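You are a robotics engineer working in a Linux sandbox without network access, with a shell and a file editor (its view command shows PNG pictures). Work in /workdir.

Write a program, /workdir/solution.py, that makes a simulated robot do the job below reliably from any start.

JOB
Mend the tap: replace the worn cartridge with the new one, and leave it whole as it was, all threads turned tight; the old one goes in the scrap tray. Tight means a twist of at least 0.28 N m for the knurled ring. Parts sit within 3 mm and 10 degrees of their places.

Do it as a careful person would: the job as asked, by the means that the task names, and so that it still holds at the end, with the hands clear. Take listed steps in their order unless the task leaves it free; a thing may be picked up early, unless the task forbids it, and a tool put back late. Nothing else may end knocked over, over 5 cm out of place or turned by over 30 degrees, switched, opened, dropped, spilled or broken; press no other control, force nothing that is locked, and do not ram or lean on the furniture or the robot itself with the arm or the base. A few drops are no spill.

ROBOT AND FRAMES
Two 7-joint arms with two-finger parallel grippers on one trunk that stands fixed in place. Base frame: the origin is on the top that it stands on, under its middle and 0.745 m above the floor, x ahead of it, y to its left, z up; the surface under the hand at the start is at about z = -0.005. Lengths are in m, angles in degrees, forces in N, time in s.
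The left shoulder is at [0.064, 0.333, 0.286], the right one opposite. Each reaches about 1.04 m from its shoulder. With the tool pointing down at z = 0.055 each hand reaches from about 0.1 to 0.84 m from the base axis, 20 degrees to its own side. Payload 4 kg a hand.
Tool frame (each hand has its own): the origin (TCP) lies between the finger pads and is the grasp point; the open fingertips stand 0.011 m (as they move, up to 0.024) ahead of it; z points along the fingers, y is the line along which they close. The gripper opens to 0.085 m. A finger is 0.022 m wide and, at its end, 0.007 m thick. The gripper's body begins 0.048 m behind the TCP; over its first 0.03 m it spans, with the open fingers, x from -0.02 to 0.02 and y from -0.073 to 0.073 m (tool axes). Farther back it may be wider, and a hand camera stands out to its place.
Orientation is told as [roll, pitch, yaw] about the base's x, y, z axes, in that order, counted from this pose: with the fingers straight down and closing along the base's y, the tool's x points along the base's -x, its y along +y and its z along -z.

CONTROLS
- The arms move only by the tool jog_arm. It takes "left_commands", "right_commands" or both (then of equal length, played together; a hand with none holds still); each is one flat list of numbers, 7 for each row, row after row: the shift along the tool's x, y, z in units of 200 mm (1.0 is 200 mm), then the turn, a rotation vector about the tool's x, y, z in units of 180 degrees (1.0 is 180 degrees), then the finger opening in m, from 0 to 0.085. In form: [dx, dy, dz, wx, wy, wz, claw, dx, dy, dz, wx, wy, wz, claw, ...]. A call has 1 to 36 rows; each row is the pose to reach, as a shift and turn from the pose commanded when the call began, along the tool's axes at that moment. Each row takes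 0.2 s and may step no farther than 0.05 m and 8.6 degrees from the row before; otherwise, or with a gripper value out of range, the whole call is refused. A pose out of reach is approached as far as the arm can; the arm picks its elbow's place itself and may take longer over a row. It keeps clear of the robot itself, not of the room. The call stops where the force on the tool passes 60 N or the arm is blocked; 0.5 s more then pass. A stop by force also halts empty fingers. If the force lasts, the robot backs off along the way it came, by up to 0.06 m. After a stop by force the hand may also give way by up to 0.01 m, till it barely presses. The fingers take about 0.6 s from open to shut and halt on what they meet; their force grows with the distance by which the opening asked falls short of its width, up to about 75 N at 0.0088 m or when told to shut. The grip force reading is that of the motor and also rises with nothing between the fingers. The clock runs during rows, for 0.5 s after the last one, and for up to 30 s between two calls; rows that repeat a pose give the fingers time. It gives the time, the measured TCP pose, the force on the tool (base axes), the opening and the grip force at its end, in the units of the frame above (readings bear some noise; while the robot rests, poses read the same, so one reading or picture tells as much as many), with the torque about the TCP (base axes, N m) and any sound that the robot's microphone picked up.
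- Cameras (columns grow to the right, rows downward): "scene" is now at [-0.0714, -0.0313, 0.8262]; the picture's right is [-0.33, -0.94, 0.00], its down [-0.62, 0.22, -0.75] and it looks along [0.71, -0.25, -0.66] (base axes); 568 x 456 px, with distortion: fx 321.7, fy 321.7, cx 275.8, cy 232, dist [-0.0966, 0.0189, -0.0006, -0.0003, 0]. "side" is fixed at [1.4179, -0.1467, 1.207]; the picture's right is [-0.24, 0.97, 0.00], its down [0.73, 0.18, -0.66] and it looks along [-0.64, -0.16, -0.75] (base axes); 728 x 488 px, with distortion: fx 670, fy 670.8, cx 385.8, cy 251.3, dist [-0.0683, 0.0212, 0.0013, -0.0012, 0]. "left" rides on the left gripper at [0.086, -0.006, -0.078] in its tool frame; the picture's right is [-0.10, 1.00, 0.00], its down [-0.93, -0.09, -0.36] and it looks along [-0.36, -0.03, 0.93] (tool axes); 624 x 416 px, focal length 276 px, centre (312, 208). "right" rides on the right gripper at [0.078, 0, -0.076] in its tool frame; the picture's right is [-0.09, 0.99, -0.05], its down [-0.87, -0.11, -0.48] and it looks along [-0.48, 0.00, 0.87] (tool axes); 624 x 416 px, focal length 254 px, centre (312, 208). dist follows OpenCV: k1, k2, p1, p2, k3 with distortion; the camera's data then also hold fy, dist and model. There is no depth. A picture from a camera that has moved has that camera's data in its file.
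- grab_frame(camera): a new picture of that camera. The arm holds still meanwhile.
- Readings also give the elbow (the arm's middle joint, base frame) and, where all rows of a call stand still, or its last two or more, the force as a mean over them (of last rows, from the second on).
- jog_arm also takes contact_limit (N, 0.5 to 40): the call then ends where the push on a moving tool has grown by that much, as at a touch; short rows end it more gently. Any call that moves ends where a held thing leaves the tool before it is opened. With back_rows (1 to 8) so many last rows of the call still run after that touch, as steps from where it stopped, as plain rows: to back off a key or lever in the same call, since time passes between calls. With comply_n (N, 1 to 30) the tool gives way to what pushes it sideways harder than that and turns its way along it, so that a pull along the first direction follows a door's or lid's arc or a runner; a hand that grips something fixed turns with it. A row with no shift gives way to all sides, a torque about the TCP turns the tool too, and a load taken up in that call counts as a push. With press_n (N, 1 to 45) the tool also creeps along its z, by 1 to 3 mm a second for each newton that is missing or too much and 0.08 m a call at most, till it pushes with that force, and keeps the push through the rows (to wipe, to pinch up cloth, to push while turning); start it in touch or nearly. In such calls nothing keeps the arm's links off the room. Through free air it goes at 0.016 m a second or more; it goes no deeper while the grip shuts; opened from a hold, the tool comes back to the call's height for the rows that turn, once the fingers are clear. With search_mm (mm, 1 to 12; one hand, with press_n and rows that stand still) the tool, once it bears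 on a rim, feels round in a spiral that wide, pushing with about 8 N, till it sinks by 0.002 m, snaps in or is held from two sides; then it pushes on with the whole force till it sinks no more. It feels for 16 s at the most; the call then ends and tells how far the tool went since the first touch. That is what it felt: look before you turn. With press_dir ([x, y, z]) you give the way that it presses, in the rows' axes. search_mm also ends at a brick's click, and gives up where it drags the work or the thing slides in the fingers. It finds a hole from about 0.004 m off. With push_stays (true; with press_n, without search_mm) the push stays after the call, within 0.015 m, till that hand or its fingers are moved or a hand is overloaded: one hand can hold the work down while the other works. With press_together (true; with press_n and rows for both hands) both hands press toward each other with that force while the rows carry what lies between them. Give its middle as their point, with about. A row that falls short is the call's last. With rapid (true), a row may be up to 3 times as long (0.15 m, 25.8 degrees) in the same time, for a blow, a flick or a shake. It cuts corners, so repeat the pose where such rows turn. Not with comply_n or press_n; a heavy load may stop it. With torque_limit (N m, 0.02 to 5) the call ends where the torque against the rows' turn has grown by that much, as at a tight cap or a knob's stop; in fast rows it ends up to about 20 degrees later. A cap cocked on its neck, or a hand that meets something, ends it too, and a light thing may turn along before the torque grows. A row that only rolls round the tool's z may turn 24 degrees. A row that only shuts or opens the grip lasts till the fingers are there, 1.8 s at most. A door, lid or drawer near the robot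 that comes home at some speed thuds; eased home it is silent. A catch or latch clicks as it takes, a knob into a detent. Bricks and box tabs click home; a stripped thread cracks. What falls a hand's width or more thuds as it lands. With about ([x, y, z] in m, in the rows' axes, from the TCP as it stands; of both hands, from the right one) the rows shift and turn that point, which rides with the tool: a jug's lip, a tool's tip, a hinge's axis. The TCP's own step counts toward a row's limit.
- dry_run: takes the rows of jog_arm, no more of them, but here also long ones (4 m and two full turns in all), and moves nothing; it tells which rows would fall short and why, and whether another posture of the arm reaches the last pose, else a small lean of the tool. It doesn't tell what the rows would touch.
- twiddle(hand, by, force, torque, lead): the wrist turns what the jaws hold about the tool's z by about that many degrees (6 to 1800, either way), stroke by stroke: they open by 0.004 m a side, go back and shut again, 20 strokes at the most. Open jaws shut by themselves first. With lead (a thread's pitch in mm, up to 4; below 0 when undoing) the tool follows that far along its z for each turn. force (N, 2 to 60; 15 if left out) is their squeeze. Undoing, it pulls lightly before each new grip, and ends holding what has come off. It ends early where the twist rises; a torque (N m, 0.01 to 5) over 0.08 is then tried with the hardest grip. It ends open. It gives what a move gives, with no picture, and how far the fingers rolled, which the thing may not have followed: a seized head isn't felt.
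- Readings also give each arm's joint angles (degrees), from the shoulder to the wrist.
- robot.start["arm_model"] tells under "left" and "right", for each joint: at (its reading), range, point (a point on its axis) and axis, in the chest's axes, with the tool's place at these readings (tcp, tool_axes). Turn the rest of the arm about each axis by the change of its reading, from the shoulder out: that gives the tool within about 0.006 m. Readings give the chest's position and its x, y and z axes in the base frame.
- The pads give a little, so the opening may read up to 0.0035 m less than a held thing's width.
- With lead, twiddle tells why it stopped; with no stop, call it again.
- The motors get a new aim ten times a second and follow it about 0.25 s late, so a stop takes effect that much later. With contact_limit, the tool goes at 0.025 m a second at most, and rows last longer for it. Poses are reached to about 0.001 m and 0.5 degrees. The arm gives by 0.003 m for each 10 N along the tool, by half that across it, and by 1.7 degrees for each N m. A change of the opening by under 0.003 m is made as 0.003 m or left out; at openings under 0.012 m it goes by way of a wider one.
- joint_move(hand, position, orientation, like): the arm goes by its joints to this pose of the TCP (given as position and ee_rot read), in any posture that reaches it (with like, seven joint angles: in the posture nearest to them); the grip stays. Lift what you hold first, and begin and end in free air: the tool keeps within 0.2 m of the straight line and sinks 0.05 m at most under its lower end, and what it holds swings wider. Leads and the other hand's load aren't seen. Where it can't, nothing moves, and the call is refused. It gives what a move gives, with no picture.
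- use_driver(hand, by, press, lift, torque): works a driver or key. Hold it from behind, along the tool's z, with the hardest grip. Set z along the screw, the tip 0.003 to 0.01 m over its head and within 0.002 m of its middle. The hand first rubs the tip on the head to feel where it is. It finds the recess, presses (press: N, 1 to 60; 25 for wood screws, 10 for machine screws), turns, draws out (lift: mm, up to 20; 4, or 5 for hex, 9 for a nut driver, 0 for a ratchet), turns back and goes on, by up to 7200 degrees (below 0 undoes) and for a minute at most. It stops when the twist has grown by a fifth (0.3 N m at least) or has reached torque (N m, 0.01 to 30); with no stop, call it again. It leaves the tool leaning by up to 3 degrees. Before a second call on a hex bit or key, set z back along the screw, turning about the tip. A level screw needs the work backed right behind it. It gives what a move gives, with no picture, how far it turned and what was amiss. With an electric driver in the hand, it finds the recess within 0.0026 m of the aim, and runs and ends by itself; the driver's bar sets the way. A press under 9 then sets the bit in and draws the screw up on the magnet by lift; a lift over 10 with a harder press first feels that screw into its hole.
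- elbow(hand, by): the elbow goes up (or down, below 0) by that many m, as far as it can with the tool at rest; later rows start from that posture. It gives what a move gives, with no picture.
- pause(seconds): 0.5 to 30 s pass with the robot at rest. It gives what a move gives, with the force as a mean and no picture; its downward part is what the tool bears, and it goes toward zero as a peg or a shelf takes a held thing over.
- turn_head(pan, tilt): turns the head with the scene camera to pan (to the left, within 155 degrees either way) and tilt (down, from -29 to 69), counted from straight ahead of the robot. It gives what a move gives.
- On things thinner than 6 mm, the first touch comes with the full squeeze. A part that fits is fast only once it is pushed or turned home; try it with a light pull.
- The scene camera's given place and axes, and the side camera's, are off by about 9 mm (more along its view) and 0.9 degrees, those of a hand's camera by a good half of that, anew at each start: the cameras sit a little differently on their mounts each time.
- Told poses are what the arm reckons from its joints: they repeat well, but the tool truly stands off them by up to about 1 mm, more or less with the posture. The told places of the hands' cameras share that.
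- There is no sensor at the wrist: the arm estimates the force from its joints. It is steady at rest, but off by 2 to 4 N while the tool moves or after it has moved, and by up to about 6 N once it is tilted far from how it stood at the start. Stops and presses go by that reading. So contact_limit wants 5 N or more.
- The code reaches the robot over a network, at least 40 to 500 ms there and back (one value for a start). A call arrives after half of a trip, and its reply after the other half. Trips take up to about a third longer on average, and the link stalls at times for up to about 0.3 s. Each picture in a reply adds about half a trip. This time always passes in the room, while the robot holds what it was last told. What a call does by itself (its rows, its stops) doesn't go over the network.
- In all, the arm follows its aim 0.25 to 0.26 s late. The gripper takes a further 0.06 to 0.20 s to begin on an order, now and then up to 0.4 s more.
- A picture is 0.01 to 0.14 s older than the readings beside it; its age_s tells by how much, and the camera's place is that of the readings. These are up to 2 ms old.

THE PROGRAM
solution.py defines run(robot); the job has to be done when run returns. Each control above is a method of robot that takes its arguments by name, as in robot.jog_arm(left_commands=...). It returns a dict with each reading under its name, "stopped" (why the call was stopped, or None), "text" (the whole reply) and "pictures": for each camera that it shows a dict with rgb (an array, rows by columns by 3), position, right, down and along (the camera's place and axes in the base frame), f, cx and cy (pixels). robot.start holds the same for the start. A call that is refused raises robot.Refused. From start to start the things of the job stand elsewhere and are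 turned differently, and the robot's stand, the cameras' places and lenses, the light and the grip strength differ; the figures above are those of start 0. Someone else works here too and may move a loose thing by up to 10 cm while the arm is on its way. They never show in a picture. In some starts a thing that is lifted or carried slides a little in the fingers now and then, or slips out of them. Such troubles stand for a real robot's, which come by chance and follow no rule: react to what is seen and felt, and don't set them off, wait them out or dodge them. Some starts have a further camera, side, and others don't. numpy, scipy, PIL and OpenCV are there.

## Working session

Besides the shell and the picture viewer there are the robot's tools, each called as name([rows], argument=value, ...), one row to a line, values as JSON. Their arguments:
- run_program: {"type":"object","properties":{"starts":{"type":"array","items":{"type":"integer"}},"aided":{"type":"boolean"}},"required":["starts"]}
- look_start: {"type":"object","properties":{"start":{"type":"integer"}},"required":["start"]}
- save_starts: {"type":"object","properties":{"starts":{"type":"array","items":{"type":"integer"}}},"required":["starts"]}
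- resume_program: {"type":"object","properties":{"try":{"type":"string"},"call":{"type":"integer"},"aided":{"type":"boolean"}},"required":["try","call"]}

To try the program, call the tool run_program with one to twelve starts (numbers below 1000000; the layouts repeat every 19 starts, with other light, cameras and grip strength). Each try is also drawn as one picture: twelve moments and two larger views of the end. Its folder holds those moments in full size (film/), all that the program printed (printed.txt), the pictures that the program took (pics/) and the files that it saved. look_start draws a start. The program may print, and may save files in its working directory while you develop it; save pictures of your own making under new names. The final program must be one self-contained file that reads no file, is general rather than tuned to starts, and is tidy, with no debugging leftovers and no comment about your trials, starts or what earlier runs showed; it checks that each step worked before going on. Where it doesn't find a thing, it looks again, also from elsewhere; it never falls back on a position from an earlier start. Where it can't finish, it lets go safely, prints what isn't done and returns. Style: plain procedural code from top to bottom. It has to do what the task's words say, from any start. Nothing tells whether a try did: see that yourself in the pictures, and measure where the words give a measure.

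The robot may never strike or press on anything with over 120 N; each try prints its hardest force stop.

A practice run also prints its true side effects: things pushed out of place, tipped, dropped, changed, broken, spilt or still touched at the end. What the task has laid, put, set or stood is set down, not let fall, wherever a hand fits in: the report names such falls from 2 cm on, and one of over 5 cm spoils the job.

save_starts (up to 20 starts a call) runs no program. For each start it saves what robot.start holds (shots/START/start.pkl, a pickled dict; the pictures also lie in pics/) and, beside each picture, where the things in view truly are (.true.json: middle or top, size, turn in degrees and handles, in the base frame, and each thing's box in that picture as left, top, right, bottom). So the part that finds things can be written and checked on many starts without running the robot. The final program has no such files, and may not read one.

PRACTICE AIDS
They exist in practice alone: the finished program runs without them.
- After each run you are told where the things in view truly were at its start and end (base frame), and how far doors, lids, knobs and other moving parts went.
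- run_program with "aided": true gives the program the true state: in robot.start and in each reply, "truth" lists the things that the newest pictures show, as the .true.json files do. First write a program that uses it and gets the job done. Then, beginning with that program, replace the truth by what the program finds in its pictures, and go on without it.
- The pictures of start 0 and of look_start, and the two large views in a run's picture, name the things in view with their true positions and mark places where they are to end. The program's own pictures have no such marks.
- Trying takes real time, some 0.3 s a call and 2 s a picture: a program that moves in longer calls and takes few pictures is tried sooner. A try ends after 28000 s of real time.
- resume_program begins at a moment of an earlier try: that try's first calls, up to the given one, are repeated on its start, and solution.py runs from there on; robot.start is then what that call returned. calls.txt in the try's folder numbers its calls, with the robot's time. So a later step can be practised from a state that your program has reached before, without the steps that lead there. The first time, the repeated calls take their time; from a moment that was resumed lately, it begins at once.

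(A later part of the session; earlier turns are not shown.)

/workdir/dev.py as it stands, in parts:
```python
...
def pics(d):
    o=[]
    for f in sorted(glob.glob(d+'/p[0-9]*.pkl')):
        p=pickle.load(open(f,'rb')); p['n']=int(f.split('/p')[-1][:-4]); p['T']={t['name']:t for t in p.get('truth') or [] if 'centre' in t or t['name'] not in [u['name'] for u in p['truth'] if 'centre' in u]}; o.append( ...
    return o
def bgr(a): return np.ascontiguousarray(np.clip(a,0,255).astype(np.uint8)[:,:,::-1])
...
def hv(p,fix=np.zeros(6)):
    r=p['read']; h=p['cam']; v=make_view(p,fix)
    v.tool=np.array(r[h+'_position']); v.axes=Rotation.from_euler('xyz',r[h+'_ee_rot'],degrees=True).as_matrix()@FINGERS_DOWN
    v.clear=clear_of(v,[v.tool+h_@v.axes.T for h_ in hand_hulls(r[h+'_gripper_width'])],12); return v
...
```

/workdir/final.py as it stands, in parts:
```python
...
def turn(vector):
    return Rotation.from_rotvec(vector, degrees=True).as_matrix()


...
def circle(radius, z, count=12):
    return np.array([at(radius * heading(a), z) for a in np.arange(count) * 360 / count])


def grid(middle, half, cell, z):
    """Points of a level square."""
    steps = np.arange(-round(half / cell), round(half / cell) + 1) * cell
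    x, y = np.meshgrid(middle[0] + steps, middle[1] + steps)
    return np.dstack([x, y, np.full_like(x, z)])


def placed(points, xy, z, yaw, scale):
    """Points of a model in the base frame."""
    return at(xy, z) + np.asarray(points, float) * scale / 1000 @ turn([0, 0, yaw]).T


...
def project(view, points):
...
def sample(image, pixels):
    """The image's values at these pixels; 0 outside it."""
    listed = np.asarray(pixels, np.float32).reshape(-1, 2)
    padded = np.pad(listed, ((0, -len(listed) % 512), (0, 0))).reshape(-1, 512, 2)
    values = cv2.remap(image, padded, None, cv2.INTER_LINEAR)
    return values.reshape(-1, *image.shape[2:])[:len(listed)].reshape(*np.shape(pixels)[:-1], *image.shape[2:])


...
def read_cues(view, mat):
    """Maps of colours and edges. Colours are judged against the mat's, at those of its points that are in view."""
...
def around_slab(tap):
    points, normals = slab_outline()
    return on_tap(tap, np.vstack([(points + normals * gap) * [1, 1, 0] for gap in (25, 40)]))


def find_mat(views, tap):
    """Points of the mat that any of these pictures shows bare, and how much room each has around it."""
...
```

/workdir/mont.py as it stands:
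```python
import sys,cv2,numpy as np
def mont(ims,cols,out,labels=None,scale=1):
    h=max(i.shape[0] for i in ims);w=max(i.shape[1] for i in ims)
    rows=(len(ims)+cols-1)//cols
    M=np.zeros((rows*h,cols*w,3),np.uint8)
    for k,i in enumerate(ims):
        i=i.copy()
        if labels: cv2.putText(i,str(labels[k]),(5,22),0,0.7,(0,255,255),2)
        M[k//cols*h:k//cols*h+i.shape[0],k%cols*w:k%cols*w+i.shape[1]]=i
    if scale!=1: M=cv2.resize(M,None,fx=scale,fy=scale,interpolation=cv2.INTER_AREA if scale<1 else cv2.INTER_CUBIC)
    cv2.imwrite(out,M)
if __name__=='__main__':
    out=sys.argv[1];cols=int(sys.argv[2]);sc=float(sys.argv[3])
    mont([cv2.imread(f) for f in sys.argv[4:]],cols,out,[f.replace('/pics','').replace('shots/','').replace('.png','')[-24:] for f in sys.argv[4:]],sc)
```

```bash
cd /workdir && cat src/seeing0.py src/seeing1.py src/seeing2.py src/seeing3.py
```

```text
# ---------------------------------------------------------------- pictures

def make_view(picture, fix=np.zeros(6)):
    """A picture with its camera; fix corrects the camera's told place (mm) and turn, in its own axes."""
    told = np.array([picture["right"], picture["down"], picture["along"]], float).T
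    view = SimpleNamespace(rgb=np.array(picture["rgb"], np.float32), told=told,
                           told_place=np.array(picture["position"], float),
                           focal=np.array([picture["f"], picture.get("fy", picture["f"])]),
                           centre=np.array([picture["cx"], picture["cy"]]) - 0.5, dist=picture.get("dist"))
    view.clear = np.ones(view.rgb.shape[:2], np.float32)
    return refit(view, fix)


def refit(view, fix):
    view.place, view.frame = view.told_place + view.told @ fix[:3] / 1000, view.told @ turn(fix[3:])
    return view


def project(view, points):
    local = (np.asarray(points) - view.place) @ view.frame
    flat = local[..., :2] / np.maximum(local[..., 2:], 1e-4)
    if view.dist is not None:
        square = np.minimum((flat ** 2).sum(-1, keepdims=True), 2.0)
        flat = flat * (1 + view.dist[0] * square + view.dist[1] * square ** 2)
    return np.clip(flat * view.focal + view.centre, -9000, 9000)


def unproject(view, pixels, z):
    """Where the rays through these pixels of a hand's camera meet the level z."""
    flat = (np.asarray(pixels, float) - view.centre) / view.focal
    rays = np.concatenate([flat, np.ones_like(flat[..., :1])], -1) @ view.frame.T
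    return view.place + rays * (z - view.place[2]) / rays[..., 2:]


def sample(image, pixels):
    """The image's values at these pixels; 0 outside it."""
    listed = np.asarray(pixels, np.float32).reshape(-1, 2)
    padded = np.pad(listed, ((0, -len(listed) % 512), (0, 0))).reshape(-1, 512, 2)
    values = cv2.remap(image, padded, None, cv2.INTER_LINEAR)
    return values.reshape(-1, *image.shape[2:])[:len(listed)].reshape(*np.shape(pixels)[:-1], *image.shape[2:])


def tints(rgb):
    """Brightness, redness and blueness on a log scale, so that shade and a colour cast only shift them."""
    r, g, b = np.moveaxis(np.log(rgb + 8), -1, 0)
    return np.stack([g, r - (g + b) / 2, b - g], -1)


def blur(image, sigma):
    return cv2.GaussianBlur(image, (0, 0), sigma)


def clear_of(view, hulls, margin):
    """Which pixels are still clear once these convex groups of points, and a margin round them, are hidden."""
    clear = view.clear.copy()
    for points in hulls:
        outline = cv2.convexHull(np.int32(project(view, points).round()))
        cv2.fillConvexPoly(clear, outline, 0)
        cv2.polylines(clear, [outline], True, 0, 2 * margin + 1)
    return clear


# ---------------------------------------------------------------- finding the tap

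def search_slab(view, middle, half, floor, yaws):
    """The best place for a pale slab on an even, cooler ground: its score, the column's place and the spout's way."""
    cell, best = 0.005, (-np.inf, None, None)
    image = np.dstack([tints(blur(view.rgb, 0.8)), view.clear])
    square = grid([0, 0], half + 0.12, cell, 0) * 1000
    long, wide = round((SLAB_FRONT - SLAB_BACK) / 2000 / cell), round(SLAB_SIDE / 1000 / cell)
    probes = [(np.array([a * long, b * wide * 0.6]), np.array([a, 0])) for a in (-1, 1) for b in (-1, 1)]
    probes += [(np.array([a * long * 0.55, b * wide]), np.array([0, b])) for a in (-1, 0, 1) for b in (-1, 1)]
    for yaw in yaws:
        points = placed(square, middle, floor + SLAB_TOP / 1000, yaw, 1.0)
        top = sample(image, project(view, points))
        strips = [cv2.blur(top, (2, 8)), cv2.blur(top, (8, 2))]
        steps, around = [], []
        for point, normal in probes:
            inner, outer, beyond = (np.roll(strips[abs(normal[1])], -np.int32(point + k * normal), (1, 0))
                                    for k in (-1.5, 2, 6))
            seen = (inner[..., 3] > 0.99) & (beyond[..., 3] > 0.99)
            paler, warmer = inner[..., :2].sum(-1) - outer[..., :2].sum(-1), inner[..., 1] - beyond[..., 1]
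            steps.append(seen * np.clip(np.minimum(paler / 0.3, np.minimum(warmer, 0.65 - warmer) / 0.15), -1, 1)
                         + 0.1 * seen * np.clip(paler, -1, 1))
            around.append(beyond[..., 1:3])
        uneven = np.abs(around - np.median(around, 0)).sum(-1)
        score = np.mean(steps, 0) - 3 * np.minimum(uneven, 0.15).mean(0)
        spot = np.unravel_index(score.argmax(), score.shape)
        if score[spot] > best[0]:
            best = score[spot], points[spot][:2] - (SLAB_FRONT + SLAB_BACK) / 2000 * heading(yaw), yaw
    return best


def slab_outline():
    """Points along the slab's upper edges, each with its outward normal, in mm."""
    along, across = np.linspace(SLAB_BACK + 7, SLAB_FRONT - 7, 30), np.linspace(7 - SLAB_SIDE, SLAB_SIDE - 7, 34)
    rows = [(u, side * SLAB_SIDE, SLAB_TOP, 0, side, 0) for side in (-1, 1) for u in along]
    rows += [(u, v, SLAB_TOP, side, 0, 0) for side, u in ((-1, SLAB_BACK), (1, SLAB_FRONT)) for v in across]
    return np.array(rows)[:, :3], np.array(rows)[:, 3:]


def tap_hulls(tap):
    """The column, the spout and the lever's handle."""
    column = np.vstack([circle(30, SLAB_TOP), circle(25, 165)])
    return [on_tap(tap, hull) for hull in (column, box((0, 140), (-14, 14), (70, 110)),
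                                           box((0, 88), (-10, 10), (150, 165)))]


def slab_edges(view, tap, reach):
    """Where the slab's outline shows against the mat, within reach (mm) of where it is thought to be."""
    points, normals = slab_outline()
    offsets = np.arange(-reach - 4, reach + 4.01, 0.25)
    lines = on_tap(tap, points[:, None] + normals[:, None] * offsets[:, None])
    pixels = project(view, lines)
    usable = sample(clear_of(view, tap_hulls(tap), 2), pixels).min(1) > 0.99
    usable &= ((view.place - on_tap(tap, points)) * (lines[:, -1] - lines[:, 0])).sum(1) < 0
    colours = sample(blur(view.rgb, 0.8), pixels)
    fall = -ndimage.gaussian_filter1d(colours[..., 0], 2, order=1)
    peak = fall[:, 16:-16].argmax(1) + 16
    rows = np.arange(len(points))
    step = tints(colours[rows, peak - 15]) - tints(colours[rows, peak + 15])
    usable &= (step[:, 0] + step[:, 1] > 0.12) & (step[:, 1] > 0.06)
    before, middle, after = (fall[rows, peak + k] for k in (-1, 0, 1))
    share = np.clip((after - before) / np.maximum(4 * middle - 2 * before - 2 * after, 1e-6), -1, 1)
    found = pixels[rows, peak] + (pixels[rows, peak + 1] - pixels[rows, peak]) * share[:, None]
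    tangent = project(view, on_tap(tap, points + np.cross(normals, [0, 0, 1]))) - project(view, on_tap(tap, points))
    across = tangent[:, ::-1] * [1, -1] / np.linalg.norm(tangent, axis=1, keepdims=True)
    return points[usable], found[usable], across[usable]


def find_dots(view, near, z, scale, reach):
    """The pixels of the lever's red and blue dot, if they lie within reach of a place at height z."""
    points = grid(near, reach + 0.012, 0.0005, z)
    top = sample(view.rgb * view.clear[..., None], project(view, points))
    spots = []
    for tint in (top[..., 0] - np.maximum(top[..., 1], top[..., 2]), top[..., 2] - top[..., 0]):
        peaks = blur(tint, 2.5) - blur(tint, 8)
        rows, columns = np.nonzero((peaks == ndimage.maximum_filter(peaks, 9)) & (peaks > 6))
        spots.append([(peaks[r, c], r, c, peaks) for r, c in zip(rows, columns) if min(r, c) > 6 and max(r, c) < len(top) - 7])
    gap = np.linalg.norm(DOTS[0] - DOTS[1]) * scale / 0.5
    pairs = [(a, b) for a in spots[0] for b in spots[1] if abs(np.hypot(a[1] - b[1], a[2] - b[2]) / gap - 1) < 0.3]
    if not pairs:
        return None
    middles = []
    for height, r, c, peaks in max(pairs, key=lambda pair: pair[0][0] * pair[1][0]):
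        weights = np.maximum(peaks[r - 6:r + 7, c - 6:c + 7] - height / 2, 0)[..., None]
        middles.append((points[r - 6:r + 7, c - 6:c + 7] * weights).sum((0, 1)) / weights.sum())
    return project(view, middles)


def changed(tap, change):
    """The tap moved by so many mm in x and y, degrees, mm in z and percent of its size."""
    return SimpleNamespace(place=tap.place + change[:2] / 1000, yaw=tap.yaw + change[2],
                           floor=tap.floor + change[3] / 1000, scale=tap.scale + change[4] / 100)


def edge_errors(view, tap, edges):
    points, pixels, across = edges
    return ((project(view, on_tap(tap, points)) - pixels) * across).sum(1)


def calibrate(views, tap, fix, touches=()):
    """Fit the tap and the camera's fix to pictures of the whole tap and to touches (height in the model, z)."""
    dots = [find_dots(view, tap.place, level(tap, DOTS[0, 2]), tap.scale, 0.035) for view in views]

    def errors(x):
        guess, parts = changed(tap, x[:5]), [x[5:] / [4, 4, 6, 0.4, 0.4, 0.4]]
        for view, edges, pixels in zip(views, outlines, dots):
            refit(view, x[5:])
            parts.append(edge_errors(view, guess, edges))
            if pixels is not None:
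                parts += [(project(view, on_tap(guess, DOTS)) - pixels).ravel()] * 6
        parts += [[(level(guess, height) - z) * 1000] * 12 for height, z in touches]
        return np.concatenate(parts + parts[:1] * 3)

    for reach in (22, 10, 4):
        outlines = [slab_edges(refit(view, fix), tap, reach) for view in views]
        found = least_squares(errors, np.r_[np.zeros(5), fix], loss="soft_l1" if reach > 4 else "cauchy")
        tap, fix = changed(tap, found.x[:5]), found.x[5:]
    agree = sum((abs(edge_errors(refit(view, fix), tap, edges)) < 1.2).sum() for view, edges in zip(views, outlines))
    return tap, fix, agree / len(views)


def track_slab(view, tap, reaches=(9, 3)):
    """The tap as one picture shows it, or None if its slab is not near there."""
    for reach in reaches:
        edges = slab_edges(view, tap, reach)
        if len(edges[0]) < 25:
            return None
        found = least_squares(lambda x: np.r_[edge_errors(view, changed(tap, np.r_[x, 0, 0]), edges), x / 30],
                              np.zeros(3), loss="soft_l1", f_scale=0.5)
        tap = changed(tap, np.r_[found.x, 0, 0])
    agree, sides = abs(found.fun[:-3]) < 1.5, abs(edges[0][:, 1]) == SLAB_SIDE
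    return tap if min((agree & sides).sum(), (agree & ~sides).sum()) >= 8 and agree.mean() > 0.6 else None


# ---------------------------------------------------------------- finding the loose things

# How the round parts look when they stand: a cue, its weight, and the circle (radius and height in mm) where it shows.
LOOKS = {
    "ring": [("edge", 0.25, 12.5, 17.7), ("edge", 0.25, 20.3, 17.7), ("brass", 0.5, 16.5, 17.5), ("brass", -0.3, 31, 8)],
    "dome": [("edge", 0.4, 13, 20), ("edge", 0.3, 18.2, 20), ("edge", 0.3, 24.4, 14), ("brass", -0.3, 20, 16),
             ("blue", -0.5, 15, 20), ("red", -0.5, 28, 5)],
    "new cartridge": [("edge", 0.2, 17.4, 30), ("blue", 0.4, 16, 29), ("blue", 0.2, 16, 8), ("blue", 0.2, 10.5, 52),
                      ("blue", -0.3, 3, 72), ("blue", -0.2, 22, 20)],
    "worn cartridge": [("edge", 0.3, 17.4, 30), ("edge", 0.2, 11.8, 52), ("brass", 0.3, 15, 29),
                       ("brass", 0.2, 10, 52), ("brass", -0.3, 22, 20)],
}


def ramp(values, low, high):
    return np.clip((values - low) / (high - low), 0, 1)


def read_cues(view, mat):
    """Maps of colours and edges. Colours are judged against the mat's, at those of its points that are in view."""
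    smooth = blur(view.rgb, 0.7)
    pixels = project(view, mat)
    seen = sample(view.clear, pixels) > 0.99
    ground = sample(smooth, pixels[seen]) if seen.sum() > 20 else smooth[view.clear > 0]
    light, red, blue = np.moveaxis(tints(smooth) - np.median(tints(ground), 0), -1, 0)
    slopes = cv2.Sobel(np.sqrt(smooth), -1, 1, 0) + 1j * cv2.Sobel(np.sqrt(smooth), -1, 0, 1)
    edge = (slopes ** 2).sum(-1) / ((abs(slopes) ** 2).sum(-1) + 12)
    view.cues = {"edge": np.dstack([edge.real, edge.imag]) * view.clear[..., None]}
    for name, cue in (("blue", ramp(blue / 2 - red, 0.3, 0.6)), ("red", ramp(red + blue / 2, 0.45, 0.7)),
                      ("brass", ramp(-blue, 0.15, 0.4) * ramp(red, 0.1, 0.25)),
                      ("mat", ramp(np.hypot(red, blue), 0.17, 0.1) * ramp(abs(light + 0.2), 0.8, 0.6))):
        view.cues[name] = np.float32(cue * view.clear)
    return view


def edge_match(view, points, tangents):
    """How well the picture's edges follow a model's, point by point, from 0 to 1."""
    pixels = project(view, points)
    way = project(view, points + tangents) - pixels
    angle = 2 * np.arctan2(way[..., 1], way[..., 0])
    edge = sample(view.cues["edge"], pixels)
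    return np.maximum(-edge[..., 0] * np.cos(angle) - edge[..., 1] * np.sin(angle), 0)


def find_round(view, name, near, reach, floor, scale):
    """The best place for a round part that stands at the height floor, and its score."""
    for half, cell, count in ((reach, 0.0015, 12), (0.003, 0.00025, 48)):
        places = grid(near, half, cell, floor)[:, :, None]
        score = 0
        for cue, weight, radius, height in LOOKS[name]:
            rim = circle(radius, height, count) * scale / 1000
            values = (edge_match(view, places + rim, np.cross(rim, [0, 0, 0.01])) if cue == "edge"
                      else sample(view.cues[cue], project(view, places + rim)))
            score = score + weight * values.mean(-1)
        score = blur(score, 0.0005 / cell)
        near = places.reshape(-1, 3)[score.argmax(), :2]
    return near, score.max()


def find_rib(view, place, floor, scale):
    """The way that the cartridge's rib points, seen from straight above, or None. It is square to the stem."""
    yaws = np.arange(360.0)
    rib, beside = box((19.3, 20.3), (-2, 0, 2), [29]), box((18.5, 19.5), (-8, -6.5, 6.5, 8), [29])
    blue = [[sample(view.cues["blue"], project(view, placed(points, place, floor, yaw, scale))).mean()
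             for yaw in yaws] for points in (rib, beside)]
    score = ndimage.gaussian_filter1d(np.subtract(*blue), 3, mode="wrap")
    top = blur(sample(view.rgb[..., 0], project(view, grid(place, 0.008, 0.00025, floor + 0.072 * scale))), 2)
    square = np.angle(((cv2.Scharr(top, -1, 1, 0) + 1j * cv2.Scharr(top, -1, 0, 1)) ** 4).sum(), deg=True) / 4
    off = wrap(square - yaws[score.argmax()], 90)
    return yaws[score.argmax()] + off if score.max() > 0.4 and abs(off) < 12 else None


def find_lever(view, near, reach, floor, scale):
    """The place of the lever's hub, the way of its handle, and a score."""
    z = floor + (DOTS[0, 2] - 138) * scale / 1000
    dots = find_dots(view, near, z, scale, reach + 0.008)
    if dots is None:
        return near, 0, 0
    red, blue = unproject(view, dots, z)[:, :2]
    handle = np.array([(u, v, 17 + 0.11 * u) for u in np.linspace(26, 78, 12) for v in (-10, 10)])
    yaws = bearing(blue - red) - 90 + np.arange(-12, 12.1, 0.5)
    hubs = [(red + blue) / 2 - DOTS[0, 0] * scale / 1000 * heading(yaw) for yaw in yaws]
    score = [edge_match(view, placed(handle, hub, floor, yaw, scale), at(heading(yaw), 0) / 1000).mean()
             for hub, yaw in zip(hubs, yaws)]
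    score = ndimage.gaussian_filter1d(score, 1.5)
    return hubs[score.argmax()], yaws[score.argmax()], score.max()


def find_tray(view, near, reach, floor):
    """The middle, sides and turn of the red tray, if all of it is in view."""
    cell = 0.002
    points = grid(near, reach + 0.08, cell, floor + 0.018)
    pixels = project(view, points)
    red = cv2.morphologyEx(np.uint8(sample(view.cues["red"], pixels) > 0.5), cv2.MORPH_CLOSE, np.ones((3, 3)))
    hidden = cv2.dilate(np.uint8(sample(view.clear, pixels) < 0.99), np.ones((5, 5)))
    trays = []
    for contour in cv2.findContours(red, cv2.RETR_EXTERNAL, cv2.CHAIN_APPROX_NONE)[0]:
        middle, sides, yaw = cv2.minAreaRect(contour)
        filled = cv2.contourArea(cv2.convexHull(contour)) / max(sides[0] * sides[1], 1)
        whole = hidden[contour[:, 0, 1], contour[:, 0, 0]].mean() < 0.12
        if whole and filled > 0.8 and 0.06 < min(sides) * cell and max(sides) * cell < 0.17:
            trays.append(SimpleNamespace(place=points[0, 0, :2] + np.array(middle) * cell, yaw=yaw,
                                         sides=np.array(sides) * cell))
    return min(trays, key=lambda tray: apart(tray.place, near), default=None)


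def around_slab(tap):
    points, normals = slab_outline()
    return on_tap(tap, np.vstack([(points + normals * gap) * [1, 1, 0] for gap in (25, 40)]))


def find_mat(views, tap):
    """Points of the mat that any of these pictures shows bare, and how much room each has around it."""
    cell = 0.005
    points = grid(tap.place, 0.5, cell, tap.floor)
    bare = np.max([sample(view.cues["mat"], project(view, points)) for view in views], 0) > 0.5
    u, v, _ = np.moveaxis((points - at(tap.place, 0)) @ turn([0, 0, tap.yaw]) * 1000 / tap.scale, -1, 0)
    bare = ndimage.binary_opening(bare & ((u < SLAB_BACK) | (u > SLAB_FRONT) | (abs(v) > SLAB_SIDE)), iterations=2)
    labels = ndimage.label(bare)[0]
    bare &= np.isin(labels, labels[(u > SLAB_BACK - 20) & (u < SLAB_FRONT + 20) & (abs(v) < SLAB_SIDE + 20)])
    return points[bare], ndimage.distance_transform_edt(bare)[bare] * cell
```

```bash
cd /workdir && cat src/debug.py dev.py sm.py lg.sh pm.py t8.py t12.py; ls runs | tail -30; python3 sm.py 025
```

```text
# ---- development only
import time, pickle, json, sys
_T0=time.time(); _D={'n':0,'pics':0}
class _Spy:
    def __init__(s,robot,limit=1100,secs=3300):
        s._r=robot; s.start=robot.start; s.Refused=robot.Refused; s._limit=limit; s._secs=secs; s._log=open('log.txt','w'); s.truth=robot.start.get('truth'); s.last=robot.start; s.heard=[]
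    def __getattr__(s,name):
        f=getattr(s._r,name)
        def g(**kw):
            if _D['n']-_D.get('n0',0)>s._limit or time.time()-_T0>s._secs: raise SystemExit('budget')
            r=f(**kw)
            if name!='dry_run': _D['n']+=1
            if r.get('heard'): s.heard.append(str(r['heard']))
            fr=sys._getframe(1); names=[]
            while fr and len(names)<6:
                if fr.f_code.co_name not in('ask','jog','stand','shift','try_step','_w','<module>','run','_run_code','_run_module_as_main','<listcomp>'): names.append(fr.f_code.co_name)
                fr=fr.f_back
            who='<'.join(names[:3])
            if name=='grab_frame':
                cam=kw['camera']; pic=dict(r['pictures'][cam]); pic['truth']=r.get('truth'); pic['read']={k:v for k,v in s.last.items() if k not in('pictures','text','truth')}; pic['cam']=cam; pic['who']=who; J=_D.get('job'); pic['state']=J and {k:getattr(J,k,None) for k in('tap','fix','loose','felt_offset')}
                pickle.dump(pic,open('p%03d.pkl'%_D['n'],'wb')); line='%d pic %s %s'%(_D['n'],cam,who)
            elif name=='dry_run': line='dry '+r['text'][:200]
            else:
                s.last=r
                h=kw.get('hand') or ('left' if 'left_commands' in kw else 'right')
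                ex={k:v for k,v in r.items() if not k.startswith(('left_','right_','chest','head','stopped')) and 'joints allow' not in k and k not in('pictures','text','truth','clock','arm_model')}
                line=' '.join(map(str,[_D['n'],who,'t',r['clock'],[round(1000*x,1) for x in r[h+'_position']],r[h+'_ee_rot'],'F',r[h+'_contact_force'],'T',r[h+'_torque'],'w',round(1000*r[h+'_gripper_width'],1),(r['stopped'] or '')[:60]+('(M)' if 'now the measured one' in r['text'] else ''),ex or ''])).replace(', ',' ')
                line+=' |q '+' '.join('%.0f'%x for x in r[h+'_joint angles'])
                if r.get('truth'): line+=' |'+' '.join('%s:%s/%.0f/%s'%(t['name'].split()[1 if t['name'].startswith('tap') else 0][:4],','.join('%.0f'%(1000*x) for x in t['centre']),t['yaw'],t['tilt']) for t in r['truth'] if 'centre' in t and 'leaf' not in t['name'] and 'board' not in t['name'])
            s._log.write(line+'\n'); s._log.flush()
            return r
        return g

def _log(*a):
    _D['spy']._log.write('## '+' '.join(map(str,a)).replace('\n',' ')+'\n'); _D['spy']._log.flush()
def _wrap(name,show):
    f=globals()[name]
    def _w(*a,**k):
        r=f(*a,**k); _log(name,show(a,r)); return r
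    globals()[name]=_w
np.set_printoptions(precision=4,suppress=True,linewidth=200)
_wrap('spot',lambda a,r:(a[2],r)); _wrap('find_round',lambda a,r:(a[1],r)); _wrap('find_lever',lambda a,r:r); _wrap('calibrate',lambda a,r:r); _wrap('track_slab',lambda a,r:r); _wrap('search_slab',lambda a,r:r)
_wrap('sound',lambda a,r:'off %.1f'%(1000*(r-a[2]))); _wrap('free_place',lambda a,r:(a[1],r)); _wrap('grip_yaws',lambda a,r:(a[1],r)); _wrap('feel_column',lambda a,r:a[0].felt_offset)
_try=try_step
def try_step(job,title,*a):
    _D['job']=job; _log('STAGE',title,_D['n'],' '.join(_D['spy'].heard)); _D['spy'].heard.clear()
    st={k:v for k,v in vars(job).items() if k not in('arm','helper')}; st['hand']=job.arm.hand; st['n']=_D['n']; st['opening']=job.arm.opening; st['model']={h.hand:h.model for h in(job.arm,job.helper)}
    pickle.dump(st,open('state%d.pkl'%[s[0] for s in STEPS].index(title),'wb'))
    return _try(job,title,*a)
_print=print
def print(*a): _print(*a,'[%d]'%_D['n']); _log('PRINT',*a)
_run=run
def run(robot):
    import traceback
    _D['spy']=robot=_Spy(robot)
    try:
        if '_RESUME' in globals():
            st=pickle.loads(_RESUME[1]); _D['n']=_D['n0']=st.pop('n'); robot.start=dict(robot.start,arm_model=st.pop('model')); job=SimpleNamespace(**st)
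            job.arm=make_arm(robot,st['hand']); job.helper=make_arm(robot,'left' if st['hand']=='right' else 'right'); job.arm.opening=st['opening']
            for step in STEPS[_RESUME[0]:_RESUME[2]]:
                if not try_step(job,*step): print('gave up'); break
        else: _run(robot)
    except (Exception,SystemExit): print('CRASH',traceback.format_exc()[-700:])
    _log('END',' '.join(robot.heard),'real %.0f'%(time.time()-_T0))
import glob,pickle,json,os,sys,time
import numpy as np,cv2
from mont import mont
np.set_printoptions(precision=2,suppress=True,linewidth=170)
for f in ['src/motion.py']+sorted(glob.glob('src/seeing*.py')): exec(compile(open(f).read(),f,'exec'))
def shot(i):
    s=pickle.load(open(f'shots/{i}/start.pkl','rb')); T={}
    for f in glob.glob(f'shots/{i}/pics/*.true.json'):
        j=json.load(open(f))
        for t in (j if isinstance(j,list) else j.get('things',[])): T[t['name']]=t
    return s,T
def pics(d):
    o=[]
    for f in sorted(glob.glob(d+'/p[0-9]*.pkl')):
        p=pickle.load(open(f,'rb')); p['n']=int(f.split('/p')[-1][:-4]); p['T']={t['name']:t for t in p.get('truth') or [] if 'centre' in t or t['name'] not in [u['name'] for u in p['truth'] if 'centre' in u]}; o.append(p)
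    return o
def bgr(a): return np.ascontiguousarray(np.clip(a,0,255).astype(np.uint8)[:,:,::-1])
RUNS=sorted(glob.glob('runs/021*'))
def hv(p,fix=np.zeros(6)):
    r=p['read']; h=p['cam']; v=make_view(p,fix)
    v.tool=np.array(r[h+'_position']); v.axes=Rotation.from_euler('xyz',r[h+'_ee_rot'],degrees=True).as_matrix()@FINGERS_DOWN
    v.clear=clear_of(v,[v.tool+h_@v.axes.T for h_ in hand_hulls(r[h+'_gripper_width'])],12); return v
def true_tap(P,p=None):
    T=P[1]['T']; m=T['new cartridge']['foot_top_z'][0] if 'new cartridge' in T else P[0]['T']['new cartridge']['foot_top_z'][0]; s=(T['tap lever']['foot_top_z'][1]-m)/0.1665
    s=np.mean([T['mixer tap']['size'][1]/0.170,T['mixer tap']['size'][0]/0.2,s])
    if p is None: return SimpleNamespace(place=np.array(T['chrome dome']['centre'][:2]),floor=m,yaw=T['chrome dome']['yaw']-90,scale=s)
    t=p['T'].get('mixer tap',T['mixer tap']); a=t['yaw']-90
    return SimpleNamespace(place=np.array(t['centre'][:2])-0.0352*s*heading(a),floor=m,yaw=a,scale=s)
CAL=pickle.load(open('tmp/cal.pkl','rb')) if os.path.exists('tmp/cal.pkl') else {}
def true_tray(P): return [t for p in P for t in p['truth'] or [] if 'tray' in t['name'] and 'top' in t][0]
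# one-line-per-run summary of logs
import sys,glob,re
for d in sorted(glob.glob('runs/'+sys.argv[1]+'*'),key=lambda d:int(d.split('start')[1])):
    L=open(d+'/log.txt').read().split('\n'); g=lambda k:[l[4+len(k):] for l in L if l.startswith('## '+k)]
    st=''; helped=[]; srch=[]; q3=0
    for l in L:
        if l.startswith('## STAGE'): st=re.search(r'(lever|dome|ring|worn|new|tap)',l).group(1)
        if ' touch_down<hold_tap_down' in l and st not in helped: helped.append(st)
        if re.match(r'\d+ fit_on',l) and 'first touch' in l: srch.append(st)
    print(d[14:],'snd',' '.join(x[4:] for x in g('sound')),'| felt',re.sub(r'\s+',' ',' '.join(g('feel_column'))).replace('0.00','.'),'| help',*helped,'| search',*srch,'| elb',sum(' raise_elbow' in l for l in L),'tight',sum(' roll<tighten' in l for l in L),'|',' '.join(g('END'))[-9:])
#!/bin/bash
# lg.sh run from to things
d=$(ls -d runs/$1* | head -1); python3 - "$d" "$2" "$3" "$4" <<'P'
import sys,re
d,a,b,th=sys.argv[1:5]; n=0
for l in open(d+'/log.txt'):
    l=l.rstrip()
    if l[0].isdigit(): n=int(l.split()[0])
    if not int(a)<=n<=int(b): continue
    p=l.split(' |'); o=p[0]
    o=re.sub(r'stopped in row (\d+) \(\w+ hand\): the ',r'STOP\1 ',o).replace('on the tool changed by as much as','')
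    if 'q' in th.split(',') and len(p)>1: o+=' '+p[1]
    if len(p)>2: o+=' '+' '.join(x for x in p[2].split() if x.split(':')[0] in th.split(','))
    print(o)
P
import sys,pickle,glob,cv2
from mont import mont
run=glob.glob('runs/'+sys.argv[1]+'*')[0]; a,b=int(sys.argv[2]),int(sys.argv[3]); cols=int(sys.argv[4]); sc=float(sys.argv[5])
ims=[];lab=[]
for f in sorted(glob.glob(run+'/p[0-9]*.pkl')):
    n=int(f.split('/p')[-1][:-4])
    if a<=n<=b:
        p=pickle.load(open(f,'rb')); ims.append(cv2.resize(p['rgb'][:,:,::-1],(624,416)) if p['rgb'].shape[0]!=416 else p['rgb'][:,:,::-1]); lab.append(n)
mont(ims,cols,'tmp/m.png',lab,sc); print(lab)
from dev import *
ims=[];lab=[];M={}
for d,(tap,fix) in CAL.items():
    P=pics(d); V=[read_cues(hv(p,fix),around_slab(tap)) for p in P[1:5]]
    mat,room=find_mat(V,tap); M[d]=mat,room
    g=grid([0,0],0.45,0.002,0)*1000; g=g[100:-100,:,[1,0,2]]*[-1,-1,1]+[50,0,0]
    pts=placed(g,tap.place,tap.floor,tap.yaw,1); im=np.zeros(g.shape,np.float32)
    for v in V[::-1]:
        px=project(v,pts); k=sample(v.clear,px)>0.99; im[k]=sample(v.rgb,px)[k]
    im=bgr(im)
    def pp(p): l=(np.asarray(p)[...,:2]-tap.place)@turn([0,0,tap.yaw])[:2,:2]; return np.int32(np.stack([225-l[...,1]/0.002,125-(l[...,0]-0.05)/0.002],-1))
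    for q in pp(mat[room<0.006]): cv2.circle(im,tuple(map(int,q)),1,(0,255,0),-1)
    T={**P[0]['T'],**P[1]['T']}; tr=true_tray(P); o=[]
    for v in [read_cues(make_view(P[0]),mat)]+V:
        f=find_tray(v,tap.place,0.4,tap.floor); q,sc=find_round(v,'new cartridge',tap.place,0.36,tap.floor,tap.scale)
        o.append(('-' if f is None else '%.0f'%(1000*np.linalg.norm(f[0]-tr['top'][:2])))+' %.2f:%.0f'%(sc,1000*np.linalg.norm(q-T['new cartridge']['centre'][:2])))
    print(d[14:],' | '.join(o))
    ims.append(im); lab.append(d[14:])
mont(ims,4,'tmp/m.png',lab,1); pickle.dump(M,open('tmp/mat.pkl','wb'))
from dev import *
exec(open('src/job.py').read())
M=pickle.load(open('tmp/mat.pkl','rb')); ims=[];lab=[]
for d,(tap,fix) in CAL.items():
    P=pics(d); s,T=shot(int(d[14:])%19); rob=SimpleNamespace(start=s); h=P[1]['cam']
    job=SimpleNamespace(tap=tap,fix=fix,loose={},arm=make_arm(rob,h),helper=make_arm(rob,'left' if h=='right' else 'right')); job.mat,job.room=M[d]
    tr=true_tray(P); job.loose['tray']=SimpleNamespace(place=np.array(tr['top'][:2]),yaw=tr['yaw'],sides=np.array(tr['size'])+0.006); t=P[0]['T']['new cartridge']; job.loose['new cartridge']=SimpleNamespace(place=np.array(t['centre'][:2]),yaw=t['yaw']-90)
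    t0=time.time()
    for n in('lever','dome','ring'): job.loose[n]=SimpleNamespace(place=free_place(job,n),yaw=tap.yaw)
    o=[[round(wrist_angle(job.arm,job.loose[n].place,y)) for y in grip_yaws(job,n,job.loose[n],grip_place(job,PARTS[n],tap.place,0)[2])] for n in('lever','dome','ring','new cartridge')]
    job.loose['worn cartridge']=SimpleNamespace(place=free_place(job,'new cartridge'),yaw=0)
    print(d[14:],h,o,[round(float(apart(job.loose[n].place,shoulder(job.arm))),2) for n in('lever','dome','ring','worn cartridge')],round(time.time()-t0,1))
    im=np.zeros((250,450,3),np.uint8)
    def pp(p): l=(np.asarray(p)[...,:2]-tap.place)@turn([0,0,tap.yaw])[:2,:2]; return np.int32(np.stack([225-l[...,1]/0.002,125-(l[...,0]-0.05)/0.002],-1))
    for q in pp(job.mat): cv2.circle(im,tuple(map(int,q)),2,(70,70,0),-1)
    for q in pp(obstacles(job)): cv2.circle(im,tuple(map(int,q)),1,(255,255,255),-1)
    ims.append(im); lab.append(d[14:]+h[0])
mont(ims,4,'tmp/m.png',lab,0.8)
020_start8
020_start9
021_start1
021_start10
021_start12
021_start13
021_start16
021_start18
021_start19
021_start3
021_start4
021_start6
021_start8
021_start9
022_start10
023_start10
024_start10
024_start7
025_start20
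025_start21
025_start22
025_start23
025_start24
025_start25
025_start26
025_start27
025_start28
025_start30
025_start31
025_start38
20 snd 1.7 -0.3 0.3 0.1 0.9 0.3 | felt [.08 .02] | help dome worn | search new | elb 0 tight 2 | real 1177
21 snd 1.6 -0.3 | felt [.03 .05] | help | search | elb 0 tight 0 |  real 431
22 snd 1.6 0.4 -0.2 -0.2 0.4 -0.1 | felt [.03 .03] | help lever dome | search | elb 0 tight 1 | real 1079
23 snd -2.2 -0.6 0.1 0.3 0.5 -0.0 | felt [.03 .03] | help dome | search new | elb 0 tight 4 |  real 993
24 snd -0.8 -0.2 -0.2 0.2 0.7 0.2 | felt [.01 .01] | help dome | search | elb 0 tight 11 | real 1007
25 snd -2.1 -0.6 0.2 0.1 0.7 0.1 | felt [-.01 .1 ] | help lever dome | search new | elb 0 tight 4 | real 1129
26 snd -0.6 0.3 0.0 0.0 0.5 -0.2 | felt [-.03 .1 ] | help dome worn | search new | elb 0 tight 2 | real 1104
27 snd -1.9 -1.1 0.2 0.2 0.7 0.3 | felt [ .04 -.01] | help lever | search | elb 0 tight 3 | real 1132
28 snd 0.6 -0.9 0.4 0.1 0.7 0.3 | felt [.07 .1 ] | help lever | search new | elb 0 tight 2 |  real 911
30 snd -0.2 -0.9 0.2 0.3 0.5 0.3 | felt [.07 .05] | help dome | search | elb 0 tight 4 | real 1086
31 snd -0.7 -0.0 | felt [.05 .07] | help lever dome | search | elb 0 tight 0 |  real 651
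38 snd -1.1 0.0 | felt  | help | search | elb 0 tight 0 |  real 197
```

```bash
cd /workdir && ls runs/025_start21 | head -80 | tr '\n' ' '; cat runs/025_start21/printed.txt; grep '^##' runs/025_start21/log.txt | cut -c1-200 | head -60
```

```text
calls.txt film film.png log.txt p008.pkl p010.pkl p012.pkl p014.pkl p017.pkl p019.pkl p035.pkl p054.pkl p074.pkl p088.pkl pics printed.txt solution.py state0.pkl state1.pkl state2.pkl state3.pkl Trying to unscrew the ring: the arm was stopped in row 7 (left hand): the force on the tool passed its limit at 65 N (the readings are from after the stop); the commanded pose is now the measured one. [145]
Trying to get clear: the arm was stopped in row 7 (left hand): the force on the tool passed its limit at 70 N (the readings are from after the stop); the commanded pose is now the measured one. [150]
Trying to unscrew the ring: the arm was stopped in row 7 (left hand): the force on the tool passed its limit at 77 N (the readings are from after the stop); the commanded pose is now the measured one. [155]
Trying to get clear: the arm was stopped in row 7 (left hand): the force on the tool passed its limit at 69 N (the readings are from after the stop); the commanded pose is now the measured one. [160]
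Trying to unscrew the ring: the arm was stopped in row 7 (left hand): the force on the tool passed its limit at 66 N (the readings are from after the stop); the commanded pose is now the measured one. [165]
Trying to get clear: the arm was stopped in row 7 (left hand): the force on the tool passed its limit at 75 N (the readings are from after the stop); the commanded pose is now the measured one. [170]
Trying to unscrew the ring: the arm was stopped in row 7 (left hand): the force on the tool passed its limit at 82 N (the readings are from after the stop); the commanded pose is now the measured one. [175]
Trying to get clear: the arm was stopped in row 7 (left hand): the force on the tool passed its limit at 79 N (the readings are from after the stop); the commanded pose is now the measured one. [180]
Not done: unscrew the ring; put the worn cartridge in the tray; put the new cartridge in; screw the ring tight; put the dome on; put the lever on; check the whole tap. [180]
## search_slab (np.float64(0.6905131244659424), array([ 0.4221, -0.0188]), np.int64(10))
## spot ('tray', namespace(place=array([0.3566, 0.2277]), yaw=79.2156982421875, sides=array([0.1194, 0.0953])))
## find_round ('new cartridge', (array([0.5623, 0.2137]), np.float64(0.5654364622922073)))
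## spot ('new cartridge', namespace(place=array([0.5623, 0.2137]), yaw=None))
## STAGE measure the tap 6 
## search_slab (np.float64(0.6771853353083135), array([ 0.421 , -0.0139]), np.float64(12.999999999999996))
## calibrate (namespace(place=array([ 0.4232, -0.0222]), yaw=np.float64(10.435223970305206), floor=np.float64(0.0028582764948440805), scale=np.float64(0.9406486454548079)), array([ 1.069 , -4.1014, -5
## sound off 1.6
## calibrate (namespace(place=array([ 0.4232, -0.0222]), yaw=np.float64(10.46188115857377), floor=np.float64(0.004326843397316405), scale=np.float64(0.9411024616481369)), array([ 1.0294, -3.306 , -6.6
## spot ('tray', namespace(place=array([0.3571, 0.2311]), yaw=79.28687286376953, sides=array([0.1172, 0.0941])))
## find_round ('new cartridge', (array([0.5739, 0.2194]), np.float64(0.7333298034498524)))
## spot ('new cartridge', namespace(place=array([0.5739, 0.2194]), yaw=None))
## free_place ('ring', array([ 0.3332, -0.1722]))
## sound off -0.3
## calibrate (namespace(place=array([ 0.4232, -0.0223]), yaw=np.float64(10.459672898775398), floor=np.float64(0.0041472437448544595), scale=np.float64(0.9417356499225408)), array([ 1.0673, -3.3309, -6
## STAGE take the lever off 32 
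## track_slab namespace(place=array([ 0.423 , -0.0228]), yaw=np.float64(10.558783475786212), floor=np.float64(0.0041472437448544595), scale=np.float64(0.9417356499225408))
## free_place ('lever', array([ 0.3482, -0.1972]))
## STAGE take the dome off 51 pop
## track_slab namespace(place=array([ 0.4235, -0.0222]), yaw=np.float64(10.521741864556047), floor=np.float64(0.0041472437448544595), scale=np.float64(0.9417356499225408))
## free_place ('dome', array([ 0.2432, -0.1972]))
## grip_yaws ('dome', [np.float64(160.52174186455608), np.float64(70.52174186455606)])
## STAGE unscrew the ring 71 pop
## track_slab namespace(place=array([ 0.423 , -0.0224]), yaw=np.float64(10.500476000984365), floor=np.float64(0.0041472437448544595), scale=np.float64(0.9417356499225408))
## track_slab namespace(place=array([ 0.423 , -0.0223]), yaw=np.float64(10.510902700394988), floor=np.float64(0.0041472437448544595), scale=np.float64(0.9417356499225408))
## feel_column [0.0003 0.0005]
## free_place ('ring', array([ 0.1382, -0.1072]))
## grip_yaws ('ring', [np.float64(145.51090270039498), np.float64(55.51090270039498)])
## PRINT Trying to unscrew the ring: the arm was stopped in row 7 (left hand): the force on the tool passed its limit at 65 N (the readings are from after the stop); the commanded pose is now the meas
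## free_place ('ring', array([ 0.1382, -0.1072]))
## grip_yaws ('ring', [np.float64(145.51090270039498), np.float64(55.51090270039498)])
## PRINT Trying to get clear: the arm was stopped in row 7 (left hand): the force on the tool passed its limit at 70 N (the readings are from after the stop); the commanded pose is now the measured on
## free_place ('ring', array([ 0.1382, -0.1072]))
## grip_yaws ('ring', [np.float64(145.51090270039498), np.float64(55.51090270039498)])
## PRINT Trying to unscrew the ring: the arm was stopped in row 7 (left hand): the force on the tool passed its limit at 77 N (the readings are from after the stop); the commanded pose is now the meas
## free_place ('ring', array([ 0.1382, -0.1072]))
## grip_yaws ('ring', [np.float64(145.51090270039498), np.float64(55.51090270039498)])
## PRINT Trying to get clear: the arm was stopped in row 7 (left hand): the force on the tool passed its limit at 69 N (the readings are from after the stop); the commanded pose is now the measured on
## free_place ('ring', array([ 0.1382, -0.1072]))
## grip_yaws ('ring', [np.float64(145.51090270039498), np.float64(55.51090270039498)])
## PRINT Trying to unscrew the ring: the arm was stopped in row 7 (left hand): the force on the tool passed its limit at 66 N (the readings are from after the stop); the commanded pose is now the meas
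## free_place ('ring', array([ 0.1382, -0.1072]))
## grip_yaws ('ring', [np.float64(145.51090270039498), np.float64(55.51090270039498)])
## PRINT Trying to get clear: the arm was stopped in row 7 (left hand): the force on the tool passed its limit at 75 N (the readings are from after the stop); the commanded pose is now the measured on
## free_place ('ring', array([ 0.1382, -0.1072]))
## grip_yaws ('ring', [np.float64(145.51090270039498), np.float64(55.51090270039498)])
## PRINT Trying to unscrew the ring: the arm was stopped in row 7 (left hand): the force on the tool passed its limit at 82 N (the readings are from after the stop); the commanded pose is now the meas
## free_place ('ring', array([ 0.1382, -0.1072]))
## grip_yaws ('ring', [np.float64(145.51090270039498), np.float64(55.51090270039498)])
## PRINT Trying to get clear: the arm was stopped in row 7 (left hand): the force on the tool passed its limit at 79 N (the readings are from after the stop); the commanded pose is now the measured on
## PRINT Not done: unscrew the ring; put the worn cartridge in the tray; put the new cartridge in; screw the ring tight; put the dome on; put the lever on; check the whole tap.
## END  real 431
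```

```bash
cd /workdir && cat > t13.py <<'E'
# mat maps of a run, as recorded and as recomputed
from dev import *
ims=[];lab=[]
for d in sorted(sum([glob.glob('runs/'+a+'*') for a in sys.argv[1:]],[])):
    if not os.path.exists(d+'/state1.pkl'): continue
    st=pickle.load(open(d+'/state1.pkl','rb')); tap,fix=st['tap'],st['fix']
    P=[p for p in pics(d) if p['n']<st['n'] and p['cam']!='scene'][:6]; V=[read_cues(hv(p,fix),around_slab(tap)) for p in P]
    mat,room=find_mat(V,tap)
    g=grid([0,0],0.5,0.0025,0)*1000; g=g[70:-10,:,[1,0,2]]*[-1,-1,1]+[50,0,0]
    pts=placed(g,tap.place,tap.floor,tap.yaw,1); im=np.zeros(g.shape,np.float32)
    for v in V[::-1]:
        px=project(v,pts); k=sample(v.clear,px)>0.99; im[k]=sample(v.rgb,px)[k]
    im=bgr(im)
    def pp(p): l=(np.asarray(p)[...,:2]-tap.place)@turn([0,0,tap.yaw])[:2,:2]; return np.int32(np.stack([200-l[...,1]/0.0025,130-(l[...,0]-0.05)/0.0025],-1))
    for q in pp(mat[room<0.006]): cv2.circle(im,tuple(map(int,q)),1,(0,255,0),-1)
    ims.append(im); lab.append(d[5:])
mont(ims,4,'tmp/m.png',lab,1)
E
python3 t13.py 025
```

```text
(no output)
```

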